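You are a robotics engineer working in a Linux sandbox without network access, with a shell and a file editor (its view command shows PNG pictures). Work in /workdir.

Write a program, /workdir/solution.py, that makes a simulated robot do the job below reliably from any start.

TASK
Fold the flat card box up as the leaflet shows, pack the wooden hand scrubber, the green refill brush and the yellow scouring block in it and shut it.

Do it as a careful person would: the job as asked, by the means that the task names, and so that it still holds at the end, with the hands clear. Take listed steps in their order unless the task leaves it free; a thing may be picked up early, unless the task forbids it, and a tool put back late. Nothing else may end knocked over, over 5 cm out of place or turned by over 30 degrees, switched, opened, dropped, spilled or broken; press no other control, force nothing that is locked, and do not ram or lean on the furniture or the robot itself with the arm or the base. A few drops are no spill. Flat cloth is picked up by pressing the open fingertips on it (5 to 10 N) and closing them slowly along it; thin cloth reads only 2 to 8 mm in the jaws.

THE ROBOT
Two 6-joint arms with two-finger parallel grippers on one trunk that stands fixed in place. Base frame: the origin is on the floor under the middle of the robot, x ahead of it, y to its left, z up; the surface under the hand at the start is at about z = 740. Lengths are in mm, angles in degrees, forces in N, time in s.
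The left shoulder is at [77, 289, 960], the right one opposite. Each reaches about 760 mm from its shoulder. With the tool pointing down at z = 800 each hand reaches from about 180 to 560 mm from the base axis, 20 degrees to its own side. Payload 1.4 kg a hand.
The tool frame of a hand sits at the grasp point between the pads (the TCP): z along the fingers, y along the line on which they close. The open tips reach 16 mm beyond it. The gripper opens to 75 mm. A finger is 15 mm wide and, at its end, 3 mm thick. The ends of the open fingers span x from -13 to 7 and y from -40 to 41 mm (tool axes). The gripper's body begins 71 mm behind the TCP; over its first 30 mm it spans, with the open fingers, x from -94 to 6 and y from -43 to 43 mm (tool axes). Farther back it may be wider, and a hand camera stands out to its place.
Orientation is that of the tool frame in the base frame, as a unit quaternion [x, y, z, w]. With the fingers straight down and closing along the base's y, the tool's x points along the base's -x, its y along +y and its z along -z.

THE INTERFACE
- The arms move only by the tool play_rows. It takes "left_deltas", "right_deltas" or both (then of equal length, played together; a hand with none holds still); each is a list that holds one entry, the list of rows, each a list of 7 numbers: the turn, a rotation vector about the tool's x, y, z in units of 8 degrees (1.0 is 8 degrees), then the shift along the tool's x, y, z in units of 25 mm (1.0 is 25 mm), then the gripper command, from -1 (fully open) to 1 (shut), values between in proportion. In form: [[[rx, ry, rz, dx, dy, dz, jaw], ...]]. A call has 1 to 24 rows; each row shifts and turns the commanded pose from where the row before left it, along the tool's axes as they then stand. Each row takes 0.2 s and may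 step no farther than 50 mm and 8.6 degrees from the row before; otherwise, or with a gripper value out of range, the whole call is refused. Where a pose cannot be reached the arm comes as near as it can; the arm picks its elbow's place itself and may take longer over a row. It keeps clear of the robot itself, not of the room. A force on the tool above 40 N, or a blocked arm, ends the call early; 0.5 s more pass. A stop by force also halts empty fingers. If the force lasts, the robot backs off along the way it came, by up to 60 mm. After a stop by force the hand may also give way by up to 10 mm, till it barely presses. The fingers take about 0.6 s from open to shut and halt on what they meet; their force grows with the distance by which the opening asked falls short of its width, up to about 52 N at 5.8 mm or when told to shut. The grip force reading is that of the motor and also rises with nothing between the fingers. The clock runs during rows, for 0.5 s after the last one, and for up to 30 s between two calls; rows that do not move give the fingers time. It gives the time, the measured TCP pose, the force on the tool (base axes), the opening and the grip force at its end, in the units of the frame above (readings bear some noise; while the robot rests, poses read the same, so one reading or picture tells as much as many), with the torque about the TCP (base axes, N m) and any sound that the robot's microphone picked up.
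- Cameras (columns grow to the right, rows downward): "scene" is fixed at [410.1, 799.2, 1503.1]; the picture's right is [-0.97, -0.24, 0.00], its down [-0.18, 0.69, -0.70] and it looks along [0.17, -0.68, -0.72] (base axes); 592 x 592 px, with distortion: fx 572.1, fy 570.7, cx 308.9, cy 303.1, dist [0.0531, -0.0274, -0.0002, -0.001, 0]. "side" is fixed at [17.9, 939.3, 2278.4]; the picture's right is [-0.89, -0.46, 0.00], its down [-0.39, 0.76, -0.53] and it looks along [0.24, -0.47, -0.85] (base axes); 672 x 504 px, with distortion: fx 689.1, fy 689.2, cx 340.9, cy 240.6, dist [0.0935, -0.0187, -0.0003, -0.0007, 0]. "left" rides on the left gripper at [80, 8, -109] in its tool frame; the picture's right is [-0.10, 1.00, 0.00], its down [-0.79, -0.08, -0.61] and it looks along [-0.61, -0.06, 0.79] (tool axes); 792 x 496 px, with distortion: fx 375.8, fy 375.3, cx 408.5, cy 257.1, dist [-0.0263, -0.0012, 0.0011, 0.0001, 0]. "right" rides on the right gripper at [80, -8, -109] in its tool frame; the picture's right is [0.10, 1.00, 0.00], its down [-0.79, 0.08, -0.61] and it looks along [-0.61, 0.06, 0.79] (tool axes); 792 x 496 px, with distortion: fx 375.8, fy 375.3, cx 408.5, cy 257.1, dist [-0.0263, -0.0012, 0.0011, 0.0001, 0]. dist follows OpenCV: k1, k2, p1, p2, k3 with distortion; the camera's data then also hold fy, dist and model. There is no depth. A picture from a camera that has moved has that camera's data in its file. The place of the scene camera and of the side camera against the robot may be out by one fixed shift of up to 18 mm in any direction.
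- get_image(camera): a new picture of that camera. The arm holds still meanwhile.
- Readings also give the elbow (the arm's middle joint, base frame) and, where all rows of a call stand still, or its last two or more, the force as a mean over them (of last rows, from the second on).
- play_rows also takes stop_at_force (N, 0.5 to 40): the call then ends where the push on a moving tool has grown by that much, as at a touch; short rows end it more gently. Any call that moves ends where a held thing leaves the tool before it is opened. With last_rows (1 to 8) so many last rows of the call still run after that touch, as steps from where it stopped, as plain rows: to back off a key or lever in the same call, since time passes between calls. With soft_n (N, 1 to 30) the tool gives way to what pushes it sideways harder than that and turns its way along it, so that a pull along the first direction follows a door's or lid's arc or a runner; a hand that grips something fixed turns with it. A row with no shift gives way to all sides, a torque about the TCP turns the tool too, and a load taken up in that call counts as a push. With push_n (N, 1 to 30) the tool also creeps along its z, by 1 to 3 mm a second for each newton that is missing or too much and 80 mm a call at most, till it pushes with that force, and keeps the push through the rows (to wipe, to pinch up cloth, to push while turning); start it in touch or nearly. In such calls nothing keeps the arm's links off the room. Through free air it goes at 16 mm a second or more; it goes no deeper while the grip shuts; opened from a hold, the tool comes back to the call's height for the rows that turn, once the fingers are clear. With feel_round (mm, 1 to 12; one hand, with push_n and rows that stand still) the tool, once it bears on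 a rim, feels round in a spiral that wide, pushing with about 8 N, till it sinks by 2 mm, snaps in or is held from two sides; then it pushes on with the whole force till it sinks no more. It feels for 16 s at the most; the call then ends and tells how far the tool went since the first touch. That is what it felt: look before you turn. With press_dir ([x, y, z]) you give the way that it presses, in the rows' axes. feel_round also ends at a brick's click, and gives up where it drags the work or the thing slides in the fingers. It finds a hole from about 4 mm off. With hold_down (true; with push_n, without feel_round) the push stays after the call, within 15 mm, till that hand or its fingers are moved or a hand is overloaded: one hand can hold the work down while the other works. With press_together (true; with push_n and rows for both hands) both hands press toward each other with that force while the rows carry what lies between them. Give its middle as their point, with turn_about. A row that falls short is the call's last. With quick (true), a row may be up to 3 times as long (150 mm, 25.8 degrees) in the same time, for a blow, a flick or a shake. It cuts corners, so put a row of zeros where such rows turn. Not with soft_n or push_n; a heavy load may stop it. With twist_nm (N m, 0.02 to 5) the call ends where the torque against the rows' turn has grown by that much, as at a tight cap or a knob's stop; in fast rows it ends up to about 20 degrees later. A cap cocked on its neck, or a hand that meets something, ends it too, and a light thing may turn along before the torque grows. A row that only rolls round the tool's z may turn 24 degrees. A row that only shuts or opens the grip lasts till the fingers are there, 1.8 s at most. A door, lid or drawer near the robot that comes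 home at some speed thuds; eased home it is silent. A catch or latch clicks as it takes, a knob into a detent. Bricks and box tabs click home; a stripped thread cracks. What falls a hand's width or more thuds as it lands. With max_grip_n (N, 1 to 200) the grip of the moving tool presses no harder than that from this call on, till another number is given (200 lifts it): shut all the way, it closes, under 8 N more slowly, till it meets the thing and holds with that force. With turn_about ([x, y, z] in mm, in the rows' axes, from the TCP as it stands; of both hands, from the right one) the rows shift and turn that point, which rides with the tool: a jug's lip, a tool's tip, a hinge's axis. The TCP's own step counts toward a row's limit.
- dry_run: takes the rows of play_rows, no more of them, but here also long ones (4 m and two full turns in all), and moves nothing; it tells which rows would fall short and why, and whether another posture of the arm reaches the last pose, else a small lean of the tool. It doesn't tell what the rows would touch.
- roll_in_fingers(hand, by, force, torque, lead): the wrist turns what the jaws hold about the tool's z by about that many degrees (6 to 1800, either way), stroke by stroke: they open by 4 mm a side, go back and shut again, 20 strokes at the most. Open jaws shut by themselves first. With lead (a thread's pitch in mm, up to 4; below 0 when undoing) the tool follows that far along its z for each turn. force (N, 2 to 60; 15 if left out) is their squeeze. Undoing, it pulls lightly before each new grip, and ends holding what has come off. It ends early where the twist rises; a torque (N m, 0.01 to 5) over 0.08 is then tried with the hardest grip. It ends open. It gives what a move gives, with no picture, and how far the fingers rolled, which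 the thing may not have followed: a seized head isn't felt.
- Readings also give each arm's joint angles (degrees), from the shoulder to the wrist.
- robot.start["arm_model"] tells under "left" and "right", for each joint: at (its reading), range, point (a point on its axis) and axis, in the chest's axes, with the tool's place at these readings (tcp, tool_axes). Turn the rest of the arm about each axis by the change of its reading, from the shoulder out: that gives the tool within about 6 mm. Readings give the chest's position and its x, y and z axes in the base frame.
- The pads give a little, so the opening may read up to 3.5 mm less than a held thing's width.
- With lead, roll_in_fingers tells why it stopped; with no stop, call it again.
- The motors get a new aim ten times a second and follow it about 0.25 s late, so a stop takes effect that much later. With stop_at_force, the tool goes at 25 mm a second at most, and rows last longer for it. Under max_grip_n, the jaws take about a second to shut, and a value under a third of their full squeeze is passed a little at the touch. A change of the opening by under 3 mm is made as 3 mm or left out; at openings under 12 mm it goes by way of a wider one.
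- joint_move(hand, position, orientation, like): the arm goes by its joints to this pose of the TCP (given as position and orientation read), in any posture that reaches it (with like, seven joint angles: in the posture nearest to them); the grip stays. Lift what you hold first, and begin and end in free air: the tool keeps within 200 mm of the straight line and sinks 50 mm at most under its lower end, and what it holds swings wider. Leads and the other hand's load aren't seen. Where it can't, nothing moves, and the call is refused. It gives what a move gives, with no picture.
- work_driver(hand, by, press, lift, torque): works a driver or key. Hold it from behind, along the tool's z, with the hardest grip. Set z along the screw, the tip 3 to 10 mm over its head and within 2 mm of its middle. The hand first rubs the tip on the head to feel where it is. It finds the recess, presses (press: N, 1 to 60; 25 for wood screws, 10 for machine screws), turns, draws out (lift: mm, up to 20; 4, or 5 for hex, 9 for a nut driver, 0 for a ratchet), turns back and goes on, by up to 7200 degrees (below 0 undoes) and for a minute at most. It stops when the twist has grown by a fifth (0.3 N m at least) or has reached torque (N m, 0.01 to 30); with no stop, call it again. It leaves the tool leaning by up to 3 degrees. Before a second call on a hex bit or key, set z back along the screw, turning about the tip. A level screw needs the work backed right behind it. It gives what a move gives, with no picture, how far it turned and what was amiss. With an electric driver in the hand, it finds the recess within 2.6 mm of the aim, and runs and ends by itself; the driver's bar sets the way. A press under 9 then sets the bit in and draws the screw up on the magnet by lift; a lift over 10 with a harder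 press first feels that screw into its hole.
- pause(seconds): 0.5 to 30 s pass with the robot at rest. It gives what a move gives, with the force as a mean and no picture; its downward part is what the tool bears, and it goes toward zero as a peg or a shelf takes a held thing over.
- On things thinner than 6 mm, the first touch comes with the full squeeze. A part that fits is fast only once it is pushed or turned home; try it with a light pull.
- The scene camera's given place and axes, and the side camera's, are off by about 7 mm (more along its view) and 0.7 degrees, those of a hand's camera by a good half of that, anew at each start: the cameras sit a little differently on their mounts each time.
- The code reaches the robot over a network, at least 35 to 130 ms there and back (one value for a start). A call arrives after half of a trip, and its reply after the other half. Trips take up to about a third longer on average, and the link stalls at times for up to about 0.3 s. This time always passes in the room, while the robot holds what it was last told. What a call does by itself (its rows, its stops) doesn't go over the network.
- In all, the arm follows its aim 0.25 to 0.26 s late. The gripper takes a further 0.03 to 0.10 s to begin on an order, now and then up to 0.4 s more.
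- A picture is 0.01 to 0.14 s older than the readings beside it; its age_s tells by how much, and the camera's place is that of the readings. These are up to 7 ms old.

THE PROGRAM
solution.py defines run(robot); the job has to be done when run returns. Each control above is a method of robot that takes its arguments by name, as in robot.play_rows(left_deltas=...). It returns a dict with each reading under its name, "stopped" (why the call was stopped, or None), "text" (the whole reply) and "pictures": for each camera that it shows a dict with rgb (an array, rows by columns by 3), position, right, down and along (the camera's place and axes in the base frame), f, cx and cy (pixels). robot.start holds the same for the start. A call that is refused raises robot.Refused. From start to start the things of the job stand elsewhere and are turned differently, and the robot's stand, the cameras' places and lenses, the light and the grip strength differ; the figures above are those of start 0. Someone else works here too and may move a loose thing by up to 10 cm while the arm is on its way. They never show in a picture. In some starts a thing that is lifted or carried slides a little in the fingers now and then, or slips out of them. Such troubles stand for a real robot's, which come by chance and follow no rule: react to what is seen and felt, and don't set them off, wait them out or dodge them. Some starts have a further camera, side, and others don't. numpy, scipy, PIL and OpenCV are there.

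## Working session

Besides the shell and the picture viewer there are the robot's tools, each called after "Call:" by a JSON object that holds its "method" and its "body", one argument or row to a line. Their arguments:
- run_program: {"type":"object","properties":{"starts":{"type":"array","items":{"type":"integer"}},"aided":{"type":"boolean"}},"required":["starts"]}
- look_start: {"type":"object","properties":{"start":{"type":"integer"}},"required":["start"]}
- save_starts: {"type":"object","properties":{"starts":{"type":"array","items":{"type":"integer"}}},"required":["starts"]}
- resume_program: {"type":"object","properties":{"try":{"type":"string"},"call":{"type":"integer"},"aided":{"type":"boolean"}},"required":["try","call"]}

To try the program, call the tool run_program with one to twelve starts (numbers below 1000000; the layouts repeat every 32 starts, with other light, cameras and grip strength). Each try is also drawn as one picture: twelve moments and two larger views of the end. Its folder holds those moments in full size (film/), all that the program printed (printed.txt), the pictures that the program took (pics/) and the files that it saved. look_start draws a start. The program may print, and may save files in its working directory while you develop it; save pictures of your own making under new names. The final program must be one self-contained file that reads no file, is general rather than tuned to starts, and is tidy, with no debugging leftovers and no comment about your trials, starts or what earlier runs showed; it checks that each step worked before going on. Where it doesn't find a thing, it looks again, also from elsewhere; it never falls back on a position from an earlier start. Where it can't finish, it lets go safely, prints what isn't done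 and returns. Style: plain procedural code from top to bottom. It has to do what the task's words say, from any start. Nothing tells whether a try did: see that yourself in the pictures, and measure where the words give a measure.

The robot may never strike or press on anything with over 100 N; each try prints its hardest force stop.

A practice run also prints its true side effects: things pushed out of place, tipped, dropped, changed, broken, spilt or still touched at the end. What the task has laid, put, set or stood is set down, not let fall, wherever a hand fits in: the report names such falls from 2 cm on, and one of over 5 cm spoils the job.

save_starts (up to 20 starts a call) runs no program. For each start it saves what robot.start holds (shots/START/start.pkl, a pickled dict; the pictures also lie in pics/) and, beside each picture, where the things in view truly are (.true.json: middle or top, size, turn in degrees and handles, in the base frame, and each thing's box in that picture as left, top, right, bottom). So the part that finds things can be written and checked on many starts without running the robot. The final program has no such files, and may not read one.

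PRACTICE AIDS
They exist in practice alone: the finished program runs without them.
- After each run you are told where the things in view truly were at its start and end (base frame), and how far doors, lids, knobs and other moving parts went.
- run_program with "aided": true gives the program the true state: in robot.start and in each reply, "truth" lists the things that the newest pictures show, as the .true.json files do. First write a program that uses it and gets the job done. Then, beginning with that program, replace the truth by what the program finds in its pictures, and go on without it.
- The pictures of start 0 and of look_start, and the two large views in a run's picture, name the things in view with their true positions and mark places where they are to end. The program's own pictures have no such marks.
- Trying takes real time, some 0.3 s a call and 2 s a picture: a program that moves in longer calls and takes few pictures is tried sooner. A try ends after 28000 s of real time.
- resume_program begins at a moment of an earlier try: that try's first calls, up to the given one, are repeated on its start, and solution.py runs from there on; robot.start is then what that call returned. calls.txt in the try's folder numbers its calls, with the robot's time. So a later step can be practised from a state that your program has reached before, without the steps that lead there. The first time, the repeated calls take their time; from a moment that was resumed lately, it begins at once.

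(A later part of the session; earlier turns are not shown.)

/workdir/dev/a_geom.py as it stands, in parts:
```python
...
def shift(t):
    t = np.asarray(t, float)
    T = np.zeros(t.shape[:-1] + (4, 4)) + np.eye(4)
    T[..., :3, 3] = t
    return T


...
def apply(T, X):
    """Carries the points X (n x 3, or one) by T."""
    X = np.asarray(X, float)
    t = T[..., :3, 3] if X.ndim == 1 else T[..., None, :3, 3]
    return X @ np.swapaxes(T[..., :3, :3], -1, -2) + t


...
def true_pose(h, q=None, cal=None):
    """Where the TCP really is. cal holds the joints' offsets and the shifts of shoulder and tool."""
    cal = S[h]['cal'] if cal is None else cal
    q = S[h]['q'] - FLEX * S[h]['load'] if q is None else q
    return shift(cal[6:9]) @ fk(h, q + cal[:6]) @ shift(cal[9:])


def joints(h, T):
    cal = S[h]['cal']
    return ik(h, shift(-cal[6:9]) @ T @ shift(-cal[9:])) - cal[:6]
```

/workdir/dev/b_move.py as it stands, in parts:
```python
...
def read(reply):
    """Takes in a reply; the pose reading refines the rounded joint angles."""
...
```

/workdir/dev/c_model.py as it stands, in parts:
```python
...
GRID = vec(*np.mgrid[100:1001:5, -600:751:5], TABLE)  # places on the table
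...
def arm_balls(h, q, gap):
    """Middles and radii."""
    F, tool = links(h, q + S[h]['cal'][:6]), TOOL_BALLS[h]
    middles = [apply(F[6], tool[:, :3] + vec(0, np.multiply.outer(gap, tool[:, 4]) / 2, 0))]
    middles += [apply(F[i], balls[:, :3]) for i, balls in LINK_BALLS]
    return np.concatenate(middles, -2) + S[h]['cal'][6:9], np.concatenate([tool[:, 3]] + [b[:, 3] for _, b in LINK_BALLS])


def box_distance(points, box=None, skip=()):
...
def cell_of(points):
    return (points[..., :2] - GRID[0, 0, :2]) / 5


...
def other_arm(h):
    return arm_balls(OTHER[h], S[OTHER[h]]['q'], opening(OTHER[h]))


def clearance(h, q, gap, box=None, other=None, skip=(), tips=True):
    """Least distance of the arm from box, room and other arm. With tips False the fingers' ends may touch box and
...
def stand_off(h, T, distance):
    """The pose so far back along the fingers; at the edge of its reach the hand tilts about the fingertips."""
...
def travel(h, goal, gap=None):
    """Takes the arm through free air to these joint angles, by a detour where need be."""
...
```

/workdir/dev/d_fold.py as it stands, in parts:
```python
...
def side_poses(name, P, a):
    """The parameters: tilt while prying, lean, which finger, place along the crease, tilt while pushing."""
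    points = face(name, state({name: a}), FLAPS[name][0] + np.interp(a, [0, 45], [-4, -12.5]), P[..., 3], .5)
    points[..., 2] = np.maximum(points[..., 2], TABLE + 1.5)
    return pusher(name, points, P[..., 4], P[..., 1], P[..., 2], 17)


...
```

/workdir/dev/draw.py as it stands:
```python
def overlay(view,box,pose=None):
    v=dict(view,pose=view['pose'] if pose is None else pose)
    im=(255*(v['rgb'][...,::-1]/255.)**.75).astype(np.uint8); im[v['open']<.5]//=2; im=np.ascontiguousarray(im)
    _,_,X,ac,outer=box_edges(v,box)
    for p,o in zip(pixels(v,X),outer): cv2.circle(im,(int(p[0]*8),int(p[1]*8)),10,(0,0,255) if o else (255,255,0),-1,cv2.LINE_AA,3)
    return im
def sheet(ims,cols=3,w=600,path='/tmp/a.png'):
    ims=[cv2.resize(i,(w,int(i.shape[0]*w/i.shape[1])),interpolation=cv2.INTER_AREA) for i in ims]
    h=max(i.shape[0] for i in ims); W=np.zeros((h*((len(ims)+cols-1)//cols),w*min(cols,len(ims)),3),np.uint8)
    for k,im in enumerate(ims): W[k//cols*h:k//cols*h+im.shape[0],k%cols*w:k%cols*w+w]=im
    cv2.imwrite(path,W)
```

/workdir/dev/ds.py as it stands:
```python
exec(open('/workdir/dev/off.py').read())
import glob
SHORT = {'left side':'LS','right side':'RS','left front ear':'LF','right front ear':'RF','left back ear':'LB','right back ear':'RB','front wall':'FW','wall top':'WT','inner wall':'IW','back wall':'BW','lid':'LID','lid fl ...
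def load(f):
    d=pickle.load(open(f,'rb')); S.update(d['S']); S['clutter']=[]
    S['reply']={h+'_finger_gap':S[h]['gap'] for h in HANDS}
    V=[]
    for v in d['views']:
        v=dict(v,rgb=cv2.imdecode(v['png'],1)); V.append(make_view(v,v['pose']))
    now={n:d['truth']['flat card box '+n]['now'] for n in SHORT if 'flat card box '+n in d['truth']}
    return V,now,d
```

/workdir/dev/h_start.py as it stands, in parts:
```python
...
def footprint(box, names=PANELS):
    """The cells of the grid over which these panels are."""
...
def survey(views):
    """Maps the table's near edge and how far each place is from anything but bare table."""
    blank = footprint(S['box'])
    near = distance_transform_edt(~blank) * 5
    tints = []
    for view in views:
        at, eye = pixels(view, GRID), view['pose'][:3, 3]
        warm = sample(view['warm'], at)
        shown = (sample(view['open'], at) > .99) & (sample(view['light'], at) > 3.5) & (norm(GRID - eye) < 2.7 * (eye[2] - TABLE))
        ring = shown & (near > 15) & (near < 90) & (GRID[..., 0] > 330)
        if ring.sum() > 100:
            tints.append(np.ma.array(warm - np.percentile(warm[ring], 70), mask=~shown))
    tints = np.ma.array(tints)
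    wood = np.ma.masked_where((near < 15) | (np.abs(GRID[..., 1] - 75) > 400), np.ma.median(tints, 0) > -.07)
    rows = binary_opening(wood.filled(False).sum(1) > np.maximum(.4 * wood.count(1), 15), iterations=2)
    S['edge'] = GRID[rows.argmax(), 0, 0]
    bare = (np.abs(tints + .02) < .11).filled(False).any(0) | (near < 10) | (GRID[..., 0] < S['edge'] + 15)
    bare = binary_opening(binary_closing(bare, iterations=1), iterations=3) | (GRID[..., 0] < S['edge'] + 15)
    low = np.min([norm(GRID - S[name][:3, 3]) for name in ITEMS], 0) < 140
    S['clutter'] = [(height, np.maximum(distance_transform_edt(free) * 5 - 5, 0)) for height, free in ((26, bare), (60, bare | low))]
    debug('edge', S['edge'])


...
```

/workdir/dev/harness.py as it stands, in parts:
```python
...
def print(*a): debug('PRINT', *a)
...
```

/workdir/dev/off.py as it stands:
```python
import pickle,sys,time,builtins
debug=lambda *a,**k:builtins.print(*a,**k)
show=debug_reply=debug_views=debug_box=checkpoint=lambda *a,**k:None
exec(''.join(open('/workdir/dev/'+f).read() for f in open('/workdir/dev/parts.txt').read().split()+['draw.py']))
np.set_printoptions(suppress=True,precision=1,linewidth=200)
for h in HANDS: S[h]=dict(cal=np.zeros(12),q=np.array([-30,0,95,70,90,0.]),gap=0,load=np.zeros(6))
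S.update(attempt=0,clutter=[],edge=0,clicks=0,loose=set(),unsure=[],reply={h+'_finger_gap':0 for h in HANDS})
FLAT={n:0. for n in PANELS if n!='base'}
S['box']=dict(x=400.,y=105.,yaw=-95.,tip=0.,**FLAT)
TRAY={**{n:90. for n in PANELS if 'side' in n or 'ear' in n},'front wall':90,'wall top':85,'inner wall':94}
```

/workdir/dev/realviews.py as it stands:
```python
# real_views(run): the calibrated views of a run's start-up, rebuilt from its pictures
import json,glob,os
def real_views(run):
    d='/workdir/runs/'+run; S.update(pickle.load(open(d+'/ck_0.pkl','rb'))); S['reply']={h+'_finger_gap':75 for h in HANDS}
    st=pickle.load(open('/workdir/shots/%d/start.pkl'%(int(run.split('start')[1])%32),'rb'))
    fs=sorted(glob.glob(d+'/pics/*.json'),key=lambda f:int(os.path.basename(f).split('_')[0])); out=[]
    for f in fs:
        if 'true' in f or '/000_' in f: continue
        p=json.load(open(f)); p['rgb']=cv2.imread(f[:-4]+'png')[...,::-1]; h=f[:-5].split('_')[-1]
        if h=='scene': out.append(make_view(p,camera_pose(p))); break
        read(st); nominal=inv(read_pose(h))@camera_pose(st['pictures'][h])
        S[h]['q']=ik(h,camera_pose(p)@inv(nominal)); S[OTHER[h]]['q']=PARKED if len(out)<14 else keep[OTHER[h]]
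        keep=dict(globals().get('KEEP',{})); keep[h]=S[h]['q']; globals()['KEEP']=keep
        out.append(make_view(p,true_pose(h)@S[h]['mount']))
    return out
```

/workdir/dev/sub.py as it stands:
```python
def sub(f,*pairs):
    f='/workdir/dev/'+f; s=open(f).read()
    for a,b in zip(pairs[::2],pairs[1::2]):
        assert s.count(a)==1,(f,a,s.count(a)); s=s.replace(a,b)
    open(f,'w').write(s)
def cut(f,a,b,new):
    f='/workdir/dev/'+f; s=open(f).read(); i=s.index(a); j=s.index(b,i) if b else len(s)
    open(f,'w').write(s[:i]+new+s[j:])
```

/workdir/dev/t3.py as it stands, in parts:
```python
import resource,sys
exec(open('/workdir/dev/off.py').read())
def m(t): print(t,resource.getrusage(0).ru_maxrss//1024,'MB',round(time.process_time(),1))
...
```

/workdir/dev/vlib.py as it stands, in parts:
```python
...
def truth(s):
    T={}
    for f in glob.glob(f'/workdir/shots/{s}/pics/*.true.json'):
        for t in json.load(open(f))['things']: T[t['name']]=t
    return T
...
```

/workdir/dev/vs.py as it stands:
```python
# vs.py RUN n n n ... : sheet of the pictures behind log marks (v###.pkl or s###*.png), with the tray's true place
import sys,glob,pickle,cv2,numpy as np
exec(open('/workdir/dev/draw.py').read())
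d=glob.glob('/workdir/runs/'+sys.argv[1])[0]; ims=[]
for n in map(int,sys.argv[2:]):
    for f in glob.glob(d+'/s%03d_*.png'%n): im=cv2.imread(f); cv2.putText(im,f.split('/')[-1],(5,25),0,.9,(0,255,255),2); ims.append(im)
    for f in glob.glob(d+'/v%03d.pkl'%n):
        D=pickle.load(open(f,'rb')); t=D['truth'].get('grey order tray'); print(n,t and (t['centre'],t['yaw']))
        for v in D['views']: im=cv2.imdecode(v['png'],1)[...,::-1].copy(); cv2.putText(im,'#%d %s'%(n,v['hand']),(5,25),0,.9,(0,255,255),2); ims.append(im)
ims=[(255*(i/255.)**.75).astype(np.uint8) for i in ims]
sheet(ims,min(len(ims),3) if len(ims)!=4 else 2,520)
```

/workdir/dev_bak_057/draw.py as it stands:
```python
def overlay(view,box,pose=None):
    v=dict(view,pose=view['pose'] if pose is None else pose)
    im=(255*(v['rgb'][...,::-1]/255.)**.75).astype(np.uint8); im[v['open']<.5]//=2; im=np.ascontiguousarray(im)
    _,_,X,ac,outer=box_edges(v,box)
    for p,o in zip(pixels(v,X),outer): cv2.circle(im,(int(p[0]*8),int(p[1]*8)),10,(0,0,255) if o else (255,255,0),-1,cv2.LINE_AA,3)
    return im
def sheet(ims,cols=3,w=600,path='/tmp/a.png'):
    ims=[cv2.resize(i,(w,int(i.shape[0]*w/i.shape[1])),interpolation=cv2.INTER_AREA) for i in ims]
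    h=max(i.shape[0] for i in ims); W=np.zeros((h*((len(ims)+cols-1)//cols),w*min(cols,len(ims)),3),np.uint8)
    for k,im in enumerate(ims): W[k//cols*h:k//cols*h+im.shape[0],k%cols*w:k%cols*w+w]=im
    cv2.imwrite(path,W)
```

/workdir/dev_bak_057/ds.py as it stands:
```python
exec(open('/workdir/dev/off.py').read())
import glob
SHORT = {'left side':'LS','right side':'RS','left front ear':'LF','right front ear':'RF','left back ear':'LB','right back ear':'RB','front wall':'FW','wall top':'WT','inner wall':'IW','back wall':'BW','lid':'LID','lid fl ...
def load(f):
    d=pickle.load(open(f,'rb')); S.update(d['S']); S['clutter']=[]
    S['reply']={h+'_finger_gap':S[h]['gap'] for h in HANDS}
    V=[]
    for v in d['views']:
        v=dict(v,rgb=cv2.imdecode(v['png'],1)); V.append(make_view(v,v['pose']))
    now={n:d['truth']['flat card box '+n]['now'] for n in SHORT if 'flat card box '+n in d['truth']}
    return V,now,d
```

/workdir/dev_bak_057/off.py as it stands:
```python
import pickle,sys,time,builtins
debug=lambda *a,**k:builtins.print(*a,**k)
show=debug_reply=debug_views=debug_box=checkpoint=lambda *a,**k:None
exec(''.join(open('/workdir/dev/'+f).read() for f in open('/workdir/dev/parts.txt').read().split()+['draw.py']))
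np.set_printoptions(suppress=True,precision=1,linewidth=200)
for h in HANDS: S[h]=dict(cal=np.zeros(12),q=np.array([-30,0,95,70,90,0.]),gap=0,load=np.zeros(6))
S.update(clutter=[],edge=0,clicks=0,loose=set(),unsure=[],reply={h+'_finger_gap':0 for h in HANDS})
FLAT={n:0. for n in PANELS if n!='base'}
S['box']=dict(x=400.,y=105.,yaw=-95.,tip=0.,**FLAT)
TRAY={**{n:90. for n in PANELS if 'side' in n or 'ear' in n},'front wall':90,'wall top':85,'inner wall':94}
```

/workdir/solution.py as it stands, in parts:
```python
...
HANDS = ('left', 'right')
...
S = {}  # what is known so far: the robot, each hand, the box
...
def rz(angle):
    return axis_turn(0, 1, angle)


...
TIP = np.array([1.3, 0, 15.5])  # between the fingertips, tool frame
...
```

View /tmp/a.png

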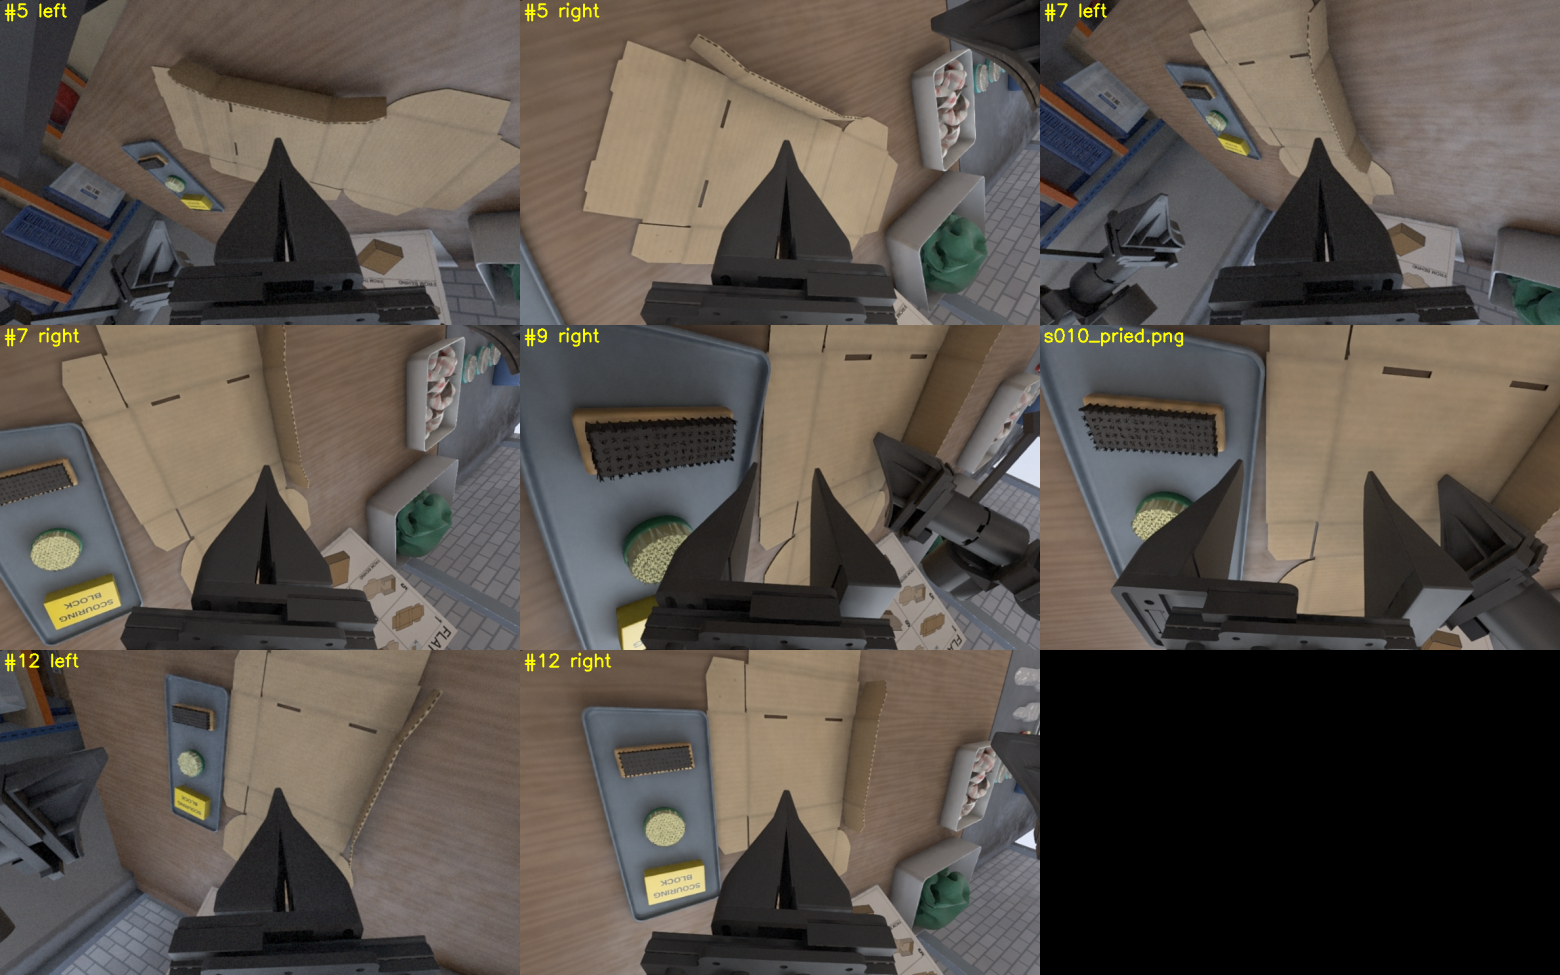

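```bash
cd /workdir/dev; cat > t2.py <<'E'
exec(open('/workdir/dev/off.py').read()); exec(open('/workdir/dev/realviews.py').read())
from vlib import truth
ims=[]
def pic(mask,tag,t):
    im=np.zeros(mask.shape+(3,),np.uint8); im[mask]=(90,90,90); im[footprint(S['box'])]=(255,255,255); im[GRID[...,0]<S['edge']]//=2
    im=cv2.resize(im,None,fx=4,fy=4,interpolation=0)
    if t:
        X=apply(shift([*t['centre'][:2],740])@rz(t['yaw']),[(-62,-140,0),(62,-140,0),(62,140,0),(-62,140,0)]) if t['size'][0]<t['size'][1] else apply(shift([*t['centre'][:2],740])@rz(t['yaw']),[(-140,-62,0),(140,-62,0),(140,62,0),(-140,62,0)])
        cv2.polylines(im,[((cell_of(X)[:,::-1]+.5)*4).astype(np.int32)],True,(0,0,255),1)
    im=np.ascontiguousarray(im[::-1,::-1][120:,100:-120]); cv2.putText(im,tag,(4,26),0,.9,(0,255,0),2); ims.append(im)
for f in sys.argv[1:]:
    V=real_views(f); t=truth(int(f.split('start')[1])%32).get('grey order tray')
    pic(S['clutter'][0][1]>0,f+' run',t)
    survey(V); pic(S['clutter'][0][1]>0,'new',t)
sheet(ims,4,400)
E
cat > ed.py <<'E'
from sub import *
cut('h_start.py','    tints = np.ma.array(tints)','    low = np.min','''    tint = np.ma.median(np.ma.array(tints), 0)
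    wood = np.ma.masked_where((near < 15) | (np.abs(GRID[..., 1] - 75) > 400), tint > -.07)
    rows = binary_opening(wood.filled(False).sum(1) > np.maximum(.4 * wood.count(1), 15), iterations=2)
    S['edge'] = GRID[rows.argmax(), 0, 0]
    free = (near < 6) | (GRID[..., 0] < S['edge'] + 15)
    bare = binary_opening(binary_closing((np.abs(tint + .02) < .1).filled(False) | free), iterations=6) | free
''')
E
python3 ed.py; OPENBLAS_NUM_THREADS=1 python3 t2.py 058_start{3,0,1,9,2,7,14,23}
```

```text
edge 170.0
edge 260.0
edge 145.0
edge 230.0
edge 225.0
edge 130.0
edge 265.0
edge 255.0
```

View /tmp/a.png

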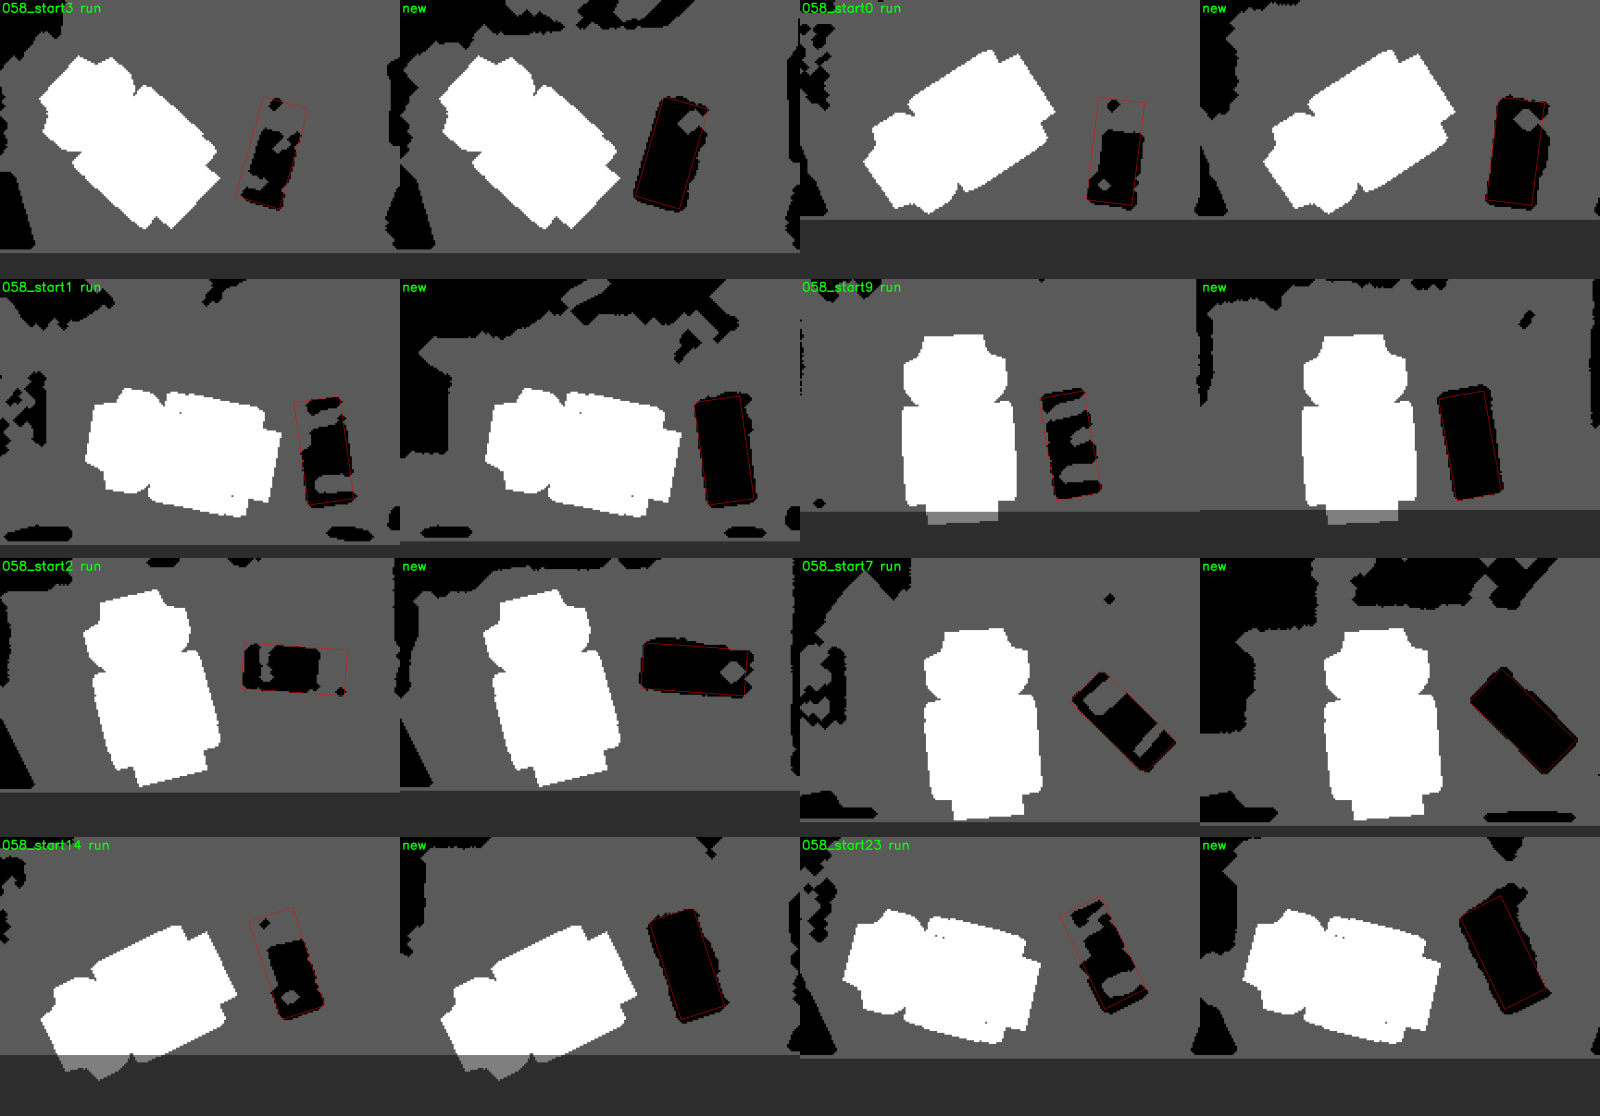

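```bash
cd /workdir/dev; grep -n "over err" ../runs/058_start23/log.txt | tail -1 | cut -c150-400; grep -n "TRAVEL" ../runs/058_*/log.txt; ls ../runs/058_start23/film ../runs/058_start23/pics | tail -42 | tr '\n' ' '; python3 vs.py 058_start23 48 49 50 51 52 53; awk '$1>540 && $1<612' ../runs/058_start23/calls.txt | tr '\n' ';'
```

```text
66 3.2N r31]    over err [-6.4  4.  -0.5 -0. ] LF=90 LB=88 RB=88 LW=164 tip [-62.6 206.9  13.8] F [ -2. -10.   4.]
../runs/058_start7/log.txt:152:TRAVEL tight left -9.923550868464616
556_left.json 556_left.png 557_right.json 557_right.png 562_left.json 562_left.png 592_left.json 592_left.png 593_right.json 593_right.png 595_right.json 595_right.png 606_left.json 606_left.png 616_left.json 616_left.png 646_left.json 646_left.png 654_left.json 654_left.png 655_right.json 655_right.png 659_left.json 659_left.png 660_right.json 660_right.png 666_left.json 666_left.png 667_right.json 667_right.png 673_left.json 673_left.png 674_right.json 674_right.png 678_left.json 678_left.png 679_right.json 679_right.png 684_left.json 684_left.png 685_right.json 685_right.png 48 None
49 ([540.0, -190.0, 746.0], 116.0)
50 ([540.0, -190.0, 746.0], 116.0)
53 None
541 971.0 s get_image;542 973.1 s play_rows;543 974.1 s play_rows;544 975.1 s play_rows;545 976.1 s play_rows;546 977.1 s play_rows;547 979.2 s play_rows;548 980.4 s play_rows;549 981.6 s play_rows;550 986.6 s play_rows;551 986.7 s get_image;552 989.4 s play_rows;553 990.8 s play_rows;554 991.7 s play_rows;555 992.7 s play_rows;556 993.8 s play_rows;557 994.8 s play_rows;558 996.2 s play_rows;559 997.6 s play_rows;560 1001.2 s play_rows;561 1001.3 s get_image;562 1005.3 s play_rows;563 1006.9 s play_rows;564 1007.9 s play_rows;565 1008.9 s play_rows;566 1009.9 s play_rows;567 1010.9 s play_rows;568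 1012.1 s play_rows;569 1013.5 s play_rows;570 1014.8 s play_rows;571 1015.8 s play_rows;572 1017.2 s play_rows;573 1018.2 s play_rows;574 1019.6 s play_rows;575 1020.6 s play_rows;576 1022.0 s play_rows;577 1023.0 s play_rows;578 1024.4 s play_rows;579 1025.4 s play_rows;580 1027.0 s play_rows;581 1028.0 s play_rows;582 1029.4 s play_rows;583 1030.3 s play_rows;584 1031.7 s play_rows;585 1032.7 s play_rows;586 1034.1 s play_rows;587 1035.1 s play_rows;588 1036.5 s play_rows;589 1037.5 s play_rows;590 1037.5 s get_image;591 1040.4 s play_rows;592 1042.2 s play_rows;593 1044.0 s play_rows;594 1045.9 s play_rows;595 1047.9 s play_rows;596 1052.5 s play_rows;597 1056.9 s play_rows;598 1057.0 s get_image;599 1057.0 s get_image;600 1062.5 s play_rows;601 1067.8 s play_rows;602 1070.2 s play_rows;603 1070.3 s get_image;604 1070.4 s get_image;605 1077.4 s play_rows;606 1081.0 s play_rows;607 1086.5 s play_rows;608 1089.6 s play_rows;609 1089.7 s get_image;610 1089.8 s get_image;611 1092.5 s play_rows;
```

View /tmp/a.png

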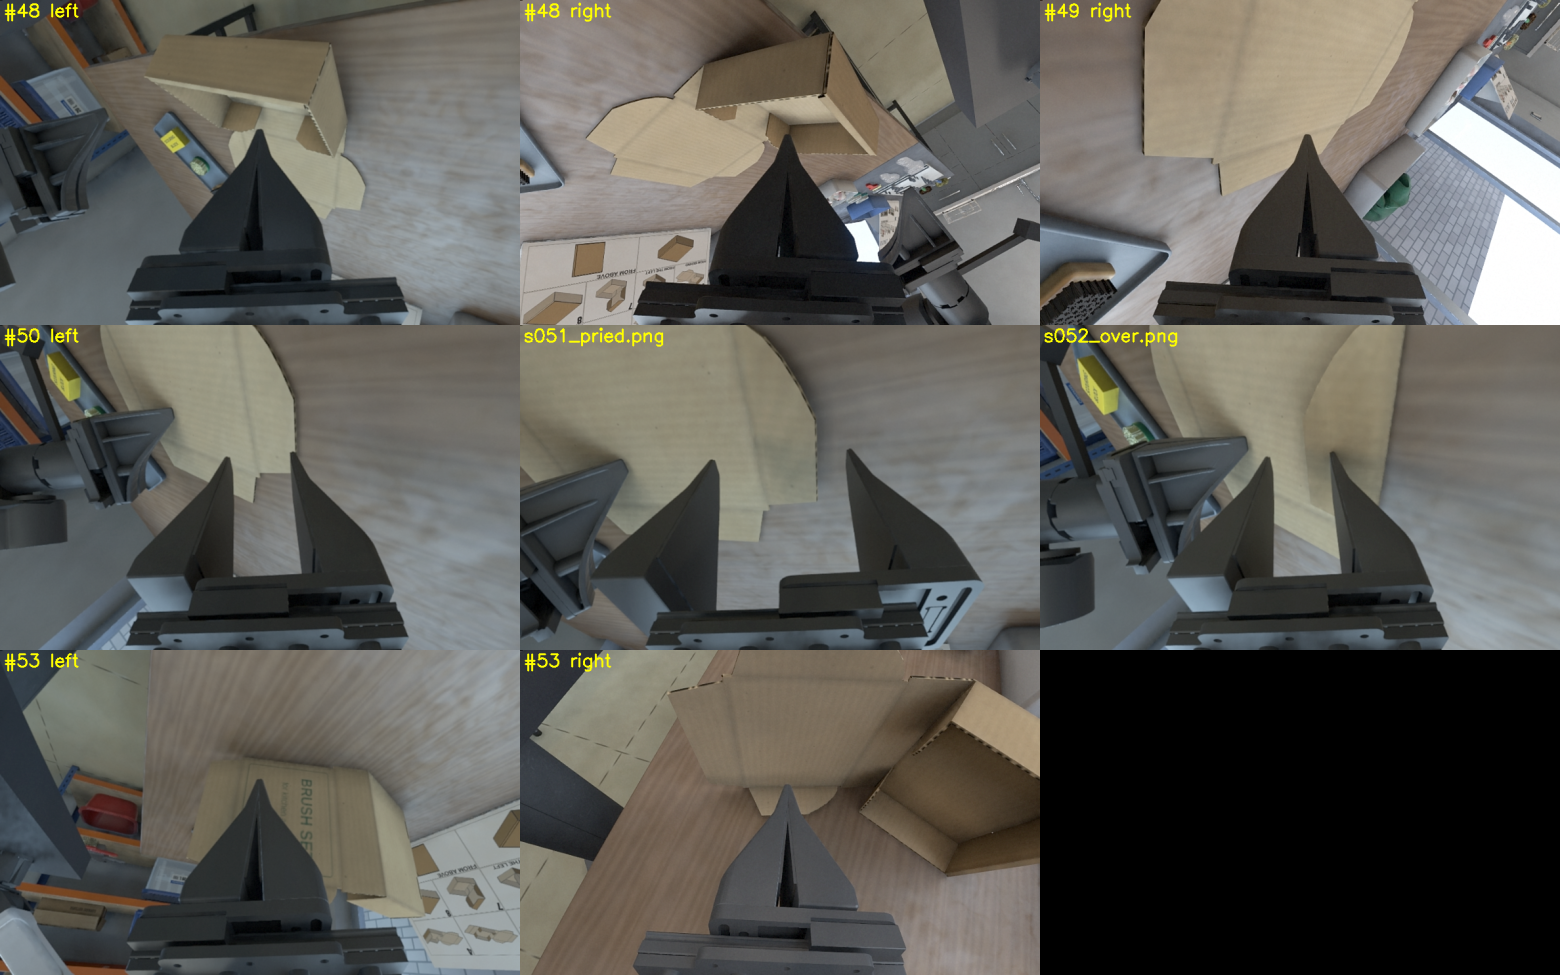

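```bash
cd /workdir/dev; cat > t4.py <<'E'
exec(open('/workdir/dev/ds.py').read())
d='/workdir/runs/058_start23/'
cl=pickle.load(open(d+'ck_5.pkl','rb'))['clutter']
V,now,D=load(d+'v053.pkl'); goal={h:S[h]['q'] for h in HANDS}
V,now,D=load(d+'v050.pkl'); S['clutter']=cl
print({k:round(float(v)) for k,v in S['box'].items()})
T=S['right']['holds']; print('holder q',S['right']['q'],'goal',goal)
P=np.array([8.3,-4.1,.3,-209,37.4]); name='left lid wing'
S['left']['q']=joints('left',stand_off('left',side_poses(name,P,70),50)); S['left']['load']=np.zeros(6); S['reply']['left_finger_gap']=60
S['right']['load']=np.zeros(6); S['right'].pop('holds')
q1=joints('right',stand_off('right',T,70))
for q in np.linspace(joints('right',T),q1,5): print('back',q,clearance('right',q,0,tips=False))
S['right']['q']=q1
def follow(h,path,gaps=None,**k):
    for q in path:
        m,r=arm_balls(h,q,0); b=box_distance(m)-r
        print(h,q,apply(true_pose(h,q),TIP),'box %.0f ball %d'%(b.min(),b.argmin()),'all %.0f'%clearance(h,q,0,other=other_arm(h)))
    S[h]['q']=path[-1]
travel('right',goal['right'],0); travel('left',goal['left'],0)
E
OPENBLAS_NUM_THREADS=1 python3 t4.py
```

```text
{'tip': 33, 'front wall': 90, 'wall top': 84, 'inner wall': 96, 'back wall': 33, 'lid': 0, 'lid flap': 0, 'left side': 90, 'left front ear': 83, 'left back ear': 90, 'left lid wing': 0, 'right side': 90, 'right front ear': 86, 'right back ear': 91, 'right lid wing': 0, 'x': 296, 'y': 104, 'yaw': -100}
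holder q [25.4 64.3 74.4  2.6 53.4 30.7] goal {'left': array([  2.4,  11.3, 101.8,  59.7,  68.2, -52.2]), 'right': array([16.8, 47.1, 72.9, 48. , 32.9, 96.2])}
back [25.2 63.6 74.2  0.5 52.7 31.1] 17.86581634687957
back [23.9 60.8 76.9  1.6 52.  29.7] 29.52716642701671
back [22.6 57.9 79.6  2.6 51.3 28.3] 40.928947013639004
back [21.3 55.  82.4  3.6 50.5 26.9] 52.04094256255212
back [20.  52.1 85.1  4.7 49.8 25.6] 59.69739764788905
right [19.9 51.9 84.6  6.3 49.2 28.3] [500.6  -1.7 792.8] box 49 ball 5 all 49
right [19.7 51.7 84.1  8.3 48.4 31.5] [497.2  -0.8 798.7] box 55 ball 5 all 55
right [19.6 51.4 83.5 10.5 47.5 35.1] [493.6   0.2 805.6] box 62 ball 5 all 62
right [19.4 51.1 82.8 13.  46.6 39.2] [489.9   1.3 813.6] box 70 ball 1 all 63
right [19.2 50.8 82.  15.7 45.5 43.6] [486.3   2.3 822.6] box 78 ball 1 all 63
right [19.  50.5 81.2 18.6 44.4 48.3] [482.9   3.4 832.4] box 88 ball 1 all 63
right [18.7 50.1 80.3 21.7 43.2 53.3] [480.    4.3 842.9] box 97 ball 1 all 64
right [18.5 49.8 79.5 24.8 42.  58.3] [477.5   5.1 853.7] box 105 ball 33 all 64
right [18.3 49.4 78.6 27.9 40.8 63.4] [475.5   5.8 864.8] box 109 ball 33 all 64
right [18.1 49.1 77.7 31.  39.5 68.5] [474.2   6.3 875.7] box 113 ball 33 all 65
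right [17.8 48.7 76.8 34.  38.4 73.4] [473.3   6.6 886.3] box 119 ball 33 all 65
right [17.6 48.4 76.  36.9 37.2 78.1] [472.8   6.8 896.2] box 125 ball 33 all 65
right [17.4 48.1 75.3 39.6 36.2 82.5] [472.7   6.7 905.4] box 131 ball 33 all 66
right [17.2 47.8 74.6 42.1 35.2 86.6] [472.9   6.6 913.7] box 137 ball 33 all 66
right [17.1 47.5 73.9 44.3 34.3 90.2] [473.2   6.3 921. ] box 143 ball 33 all 66
right [16.9 47.3 73.4 46.3 33.6 93.4] [473.5   6.  927.3] box 149 ball 32 all 66
right [16.8 47.1 72.9 48.  32.9 96.2] [473.9   5.6 932.5] box 152 ball 32 all 66
left [ 0.9 69.5 34.8 78.1 52.6 -7.5] [517.6 190.  828. ] box 85 ball 4 all 48
left [ 1.  66.5 38.3 77.1 53.4 -9.7] [514.5 193.  835.8] box 93 ball 4 all 52
left [  1.1  63.1  42.2  76.1  54.3 -12.4] [510.3 196.5 844.5] box 102 ball 4 all 55
left [  1.2  59.3  46.5  74.9  55.3 -15.3] [504.8 200.4 853.8] box 110 ball 5 all 59
left [  1.3  55.2  51.3  73.6  56.4 -18.4] [497.9 204.8 863.5] box 112 ball 5 all 64
left [  1.4  50.8  56.3  72.2  57.6 -21.8] [489.6 209.5 873.2] box 115 ball 5 all 68
left [  1.5  46.3  61.5  70.7  58.8 -25.3] [479.8 214.5 882.5] box 118 ball 5 all 72
left [  1.6  41.6  66.9  69.3  60.1 -28.9] [468.9 219.7 891.1] box 120 ball 5 all 76
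left [  1.8  37.   72.2  67.8  61.3 -32.4] [457.  224.9 898.7] box 121 ball 5 all 80
left [  1.9  32.4  77.5  66.4  62.5 -35.9] [444.5 230.2 905.1] box 121 ball 5 all 83
left [  2.   28.1  82.5  65.   63.7 -39.3] [431.8 235.2 910.3] box 119 ball 5 all 85
left [  2.1  24.   87.2  63.7  64.8 -42.5] [419.3 240.  914.2] box 117 ball 5 all 88
left [  2.2  20.2  91.6  62.5  65.8 -45.4] [407.4 244.4 916.9] box 114 ball 5 all 89
left [  2.3  16.8  95.5  61.4  66.7 -48. ] [396.4 248.4 918.6] box 112 ball 5 all 91
left [  2.3  13.8  98.9  60.5  67.5 -50.3] [386.7 251.9 919.5] box 109 ball 5 all 92
left [  2.4  11.3 101.8  59.7  68.2 -52.2] [378.4 254.8 919.8] box 106 ball 5 all 92
```

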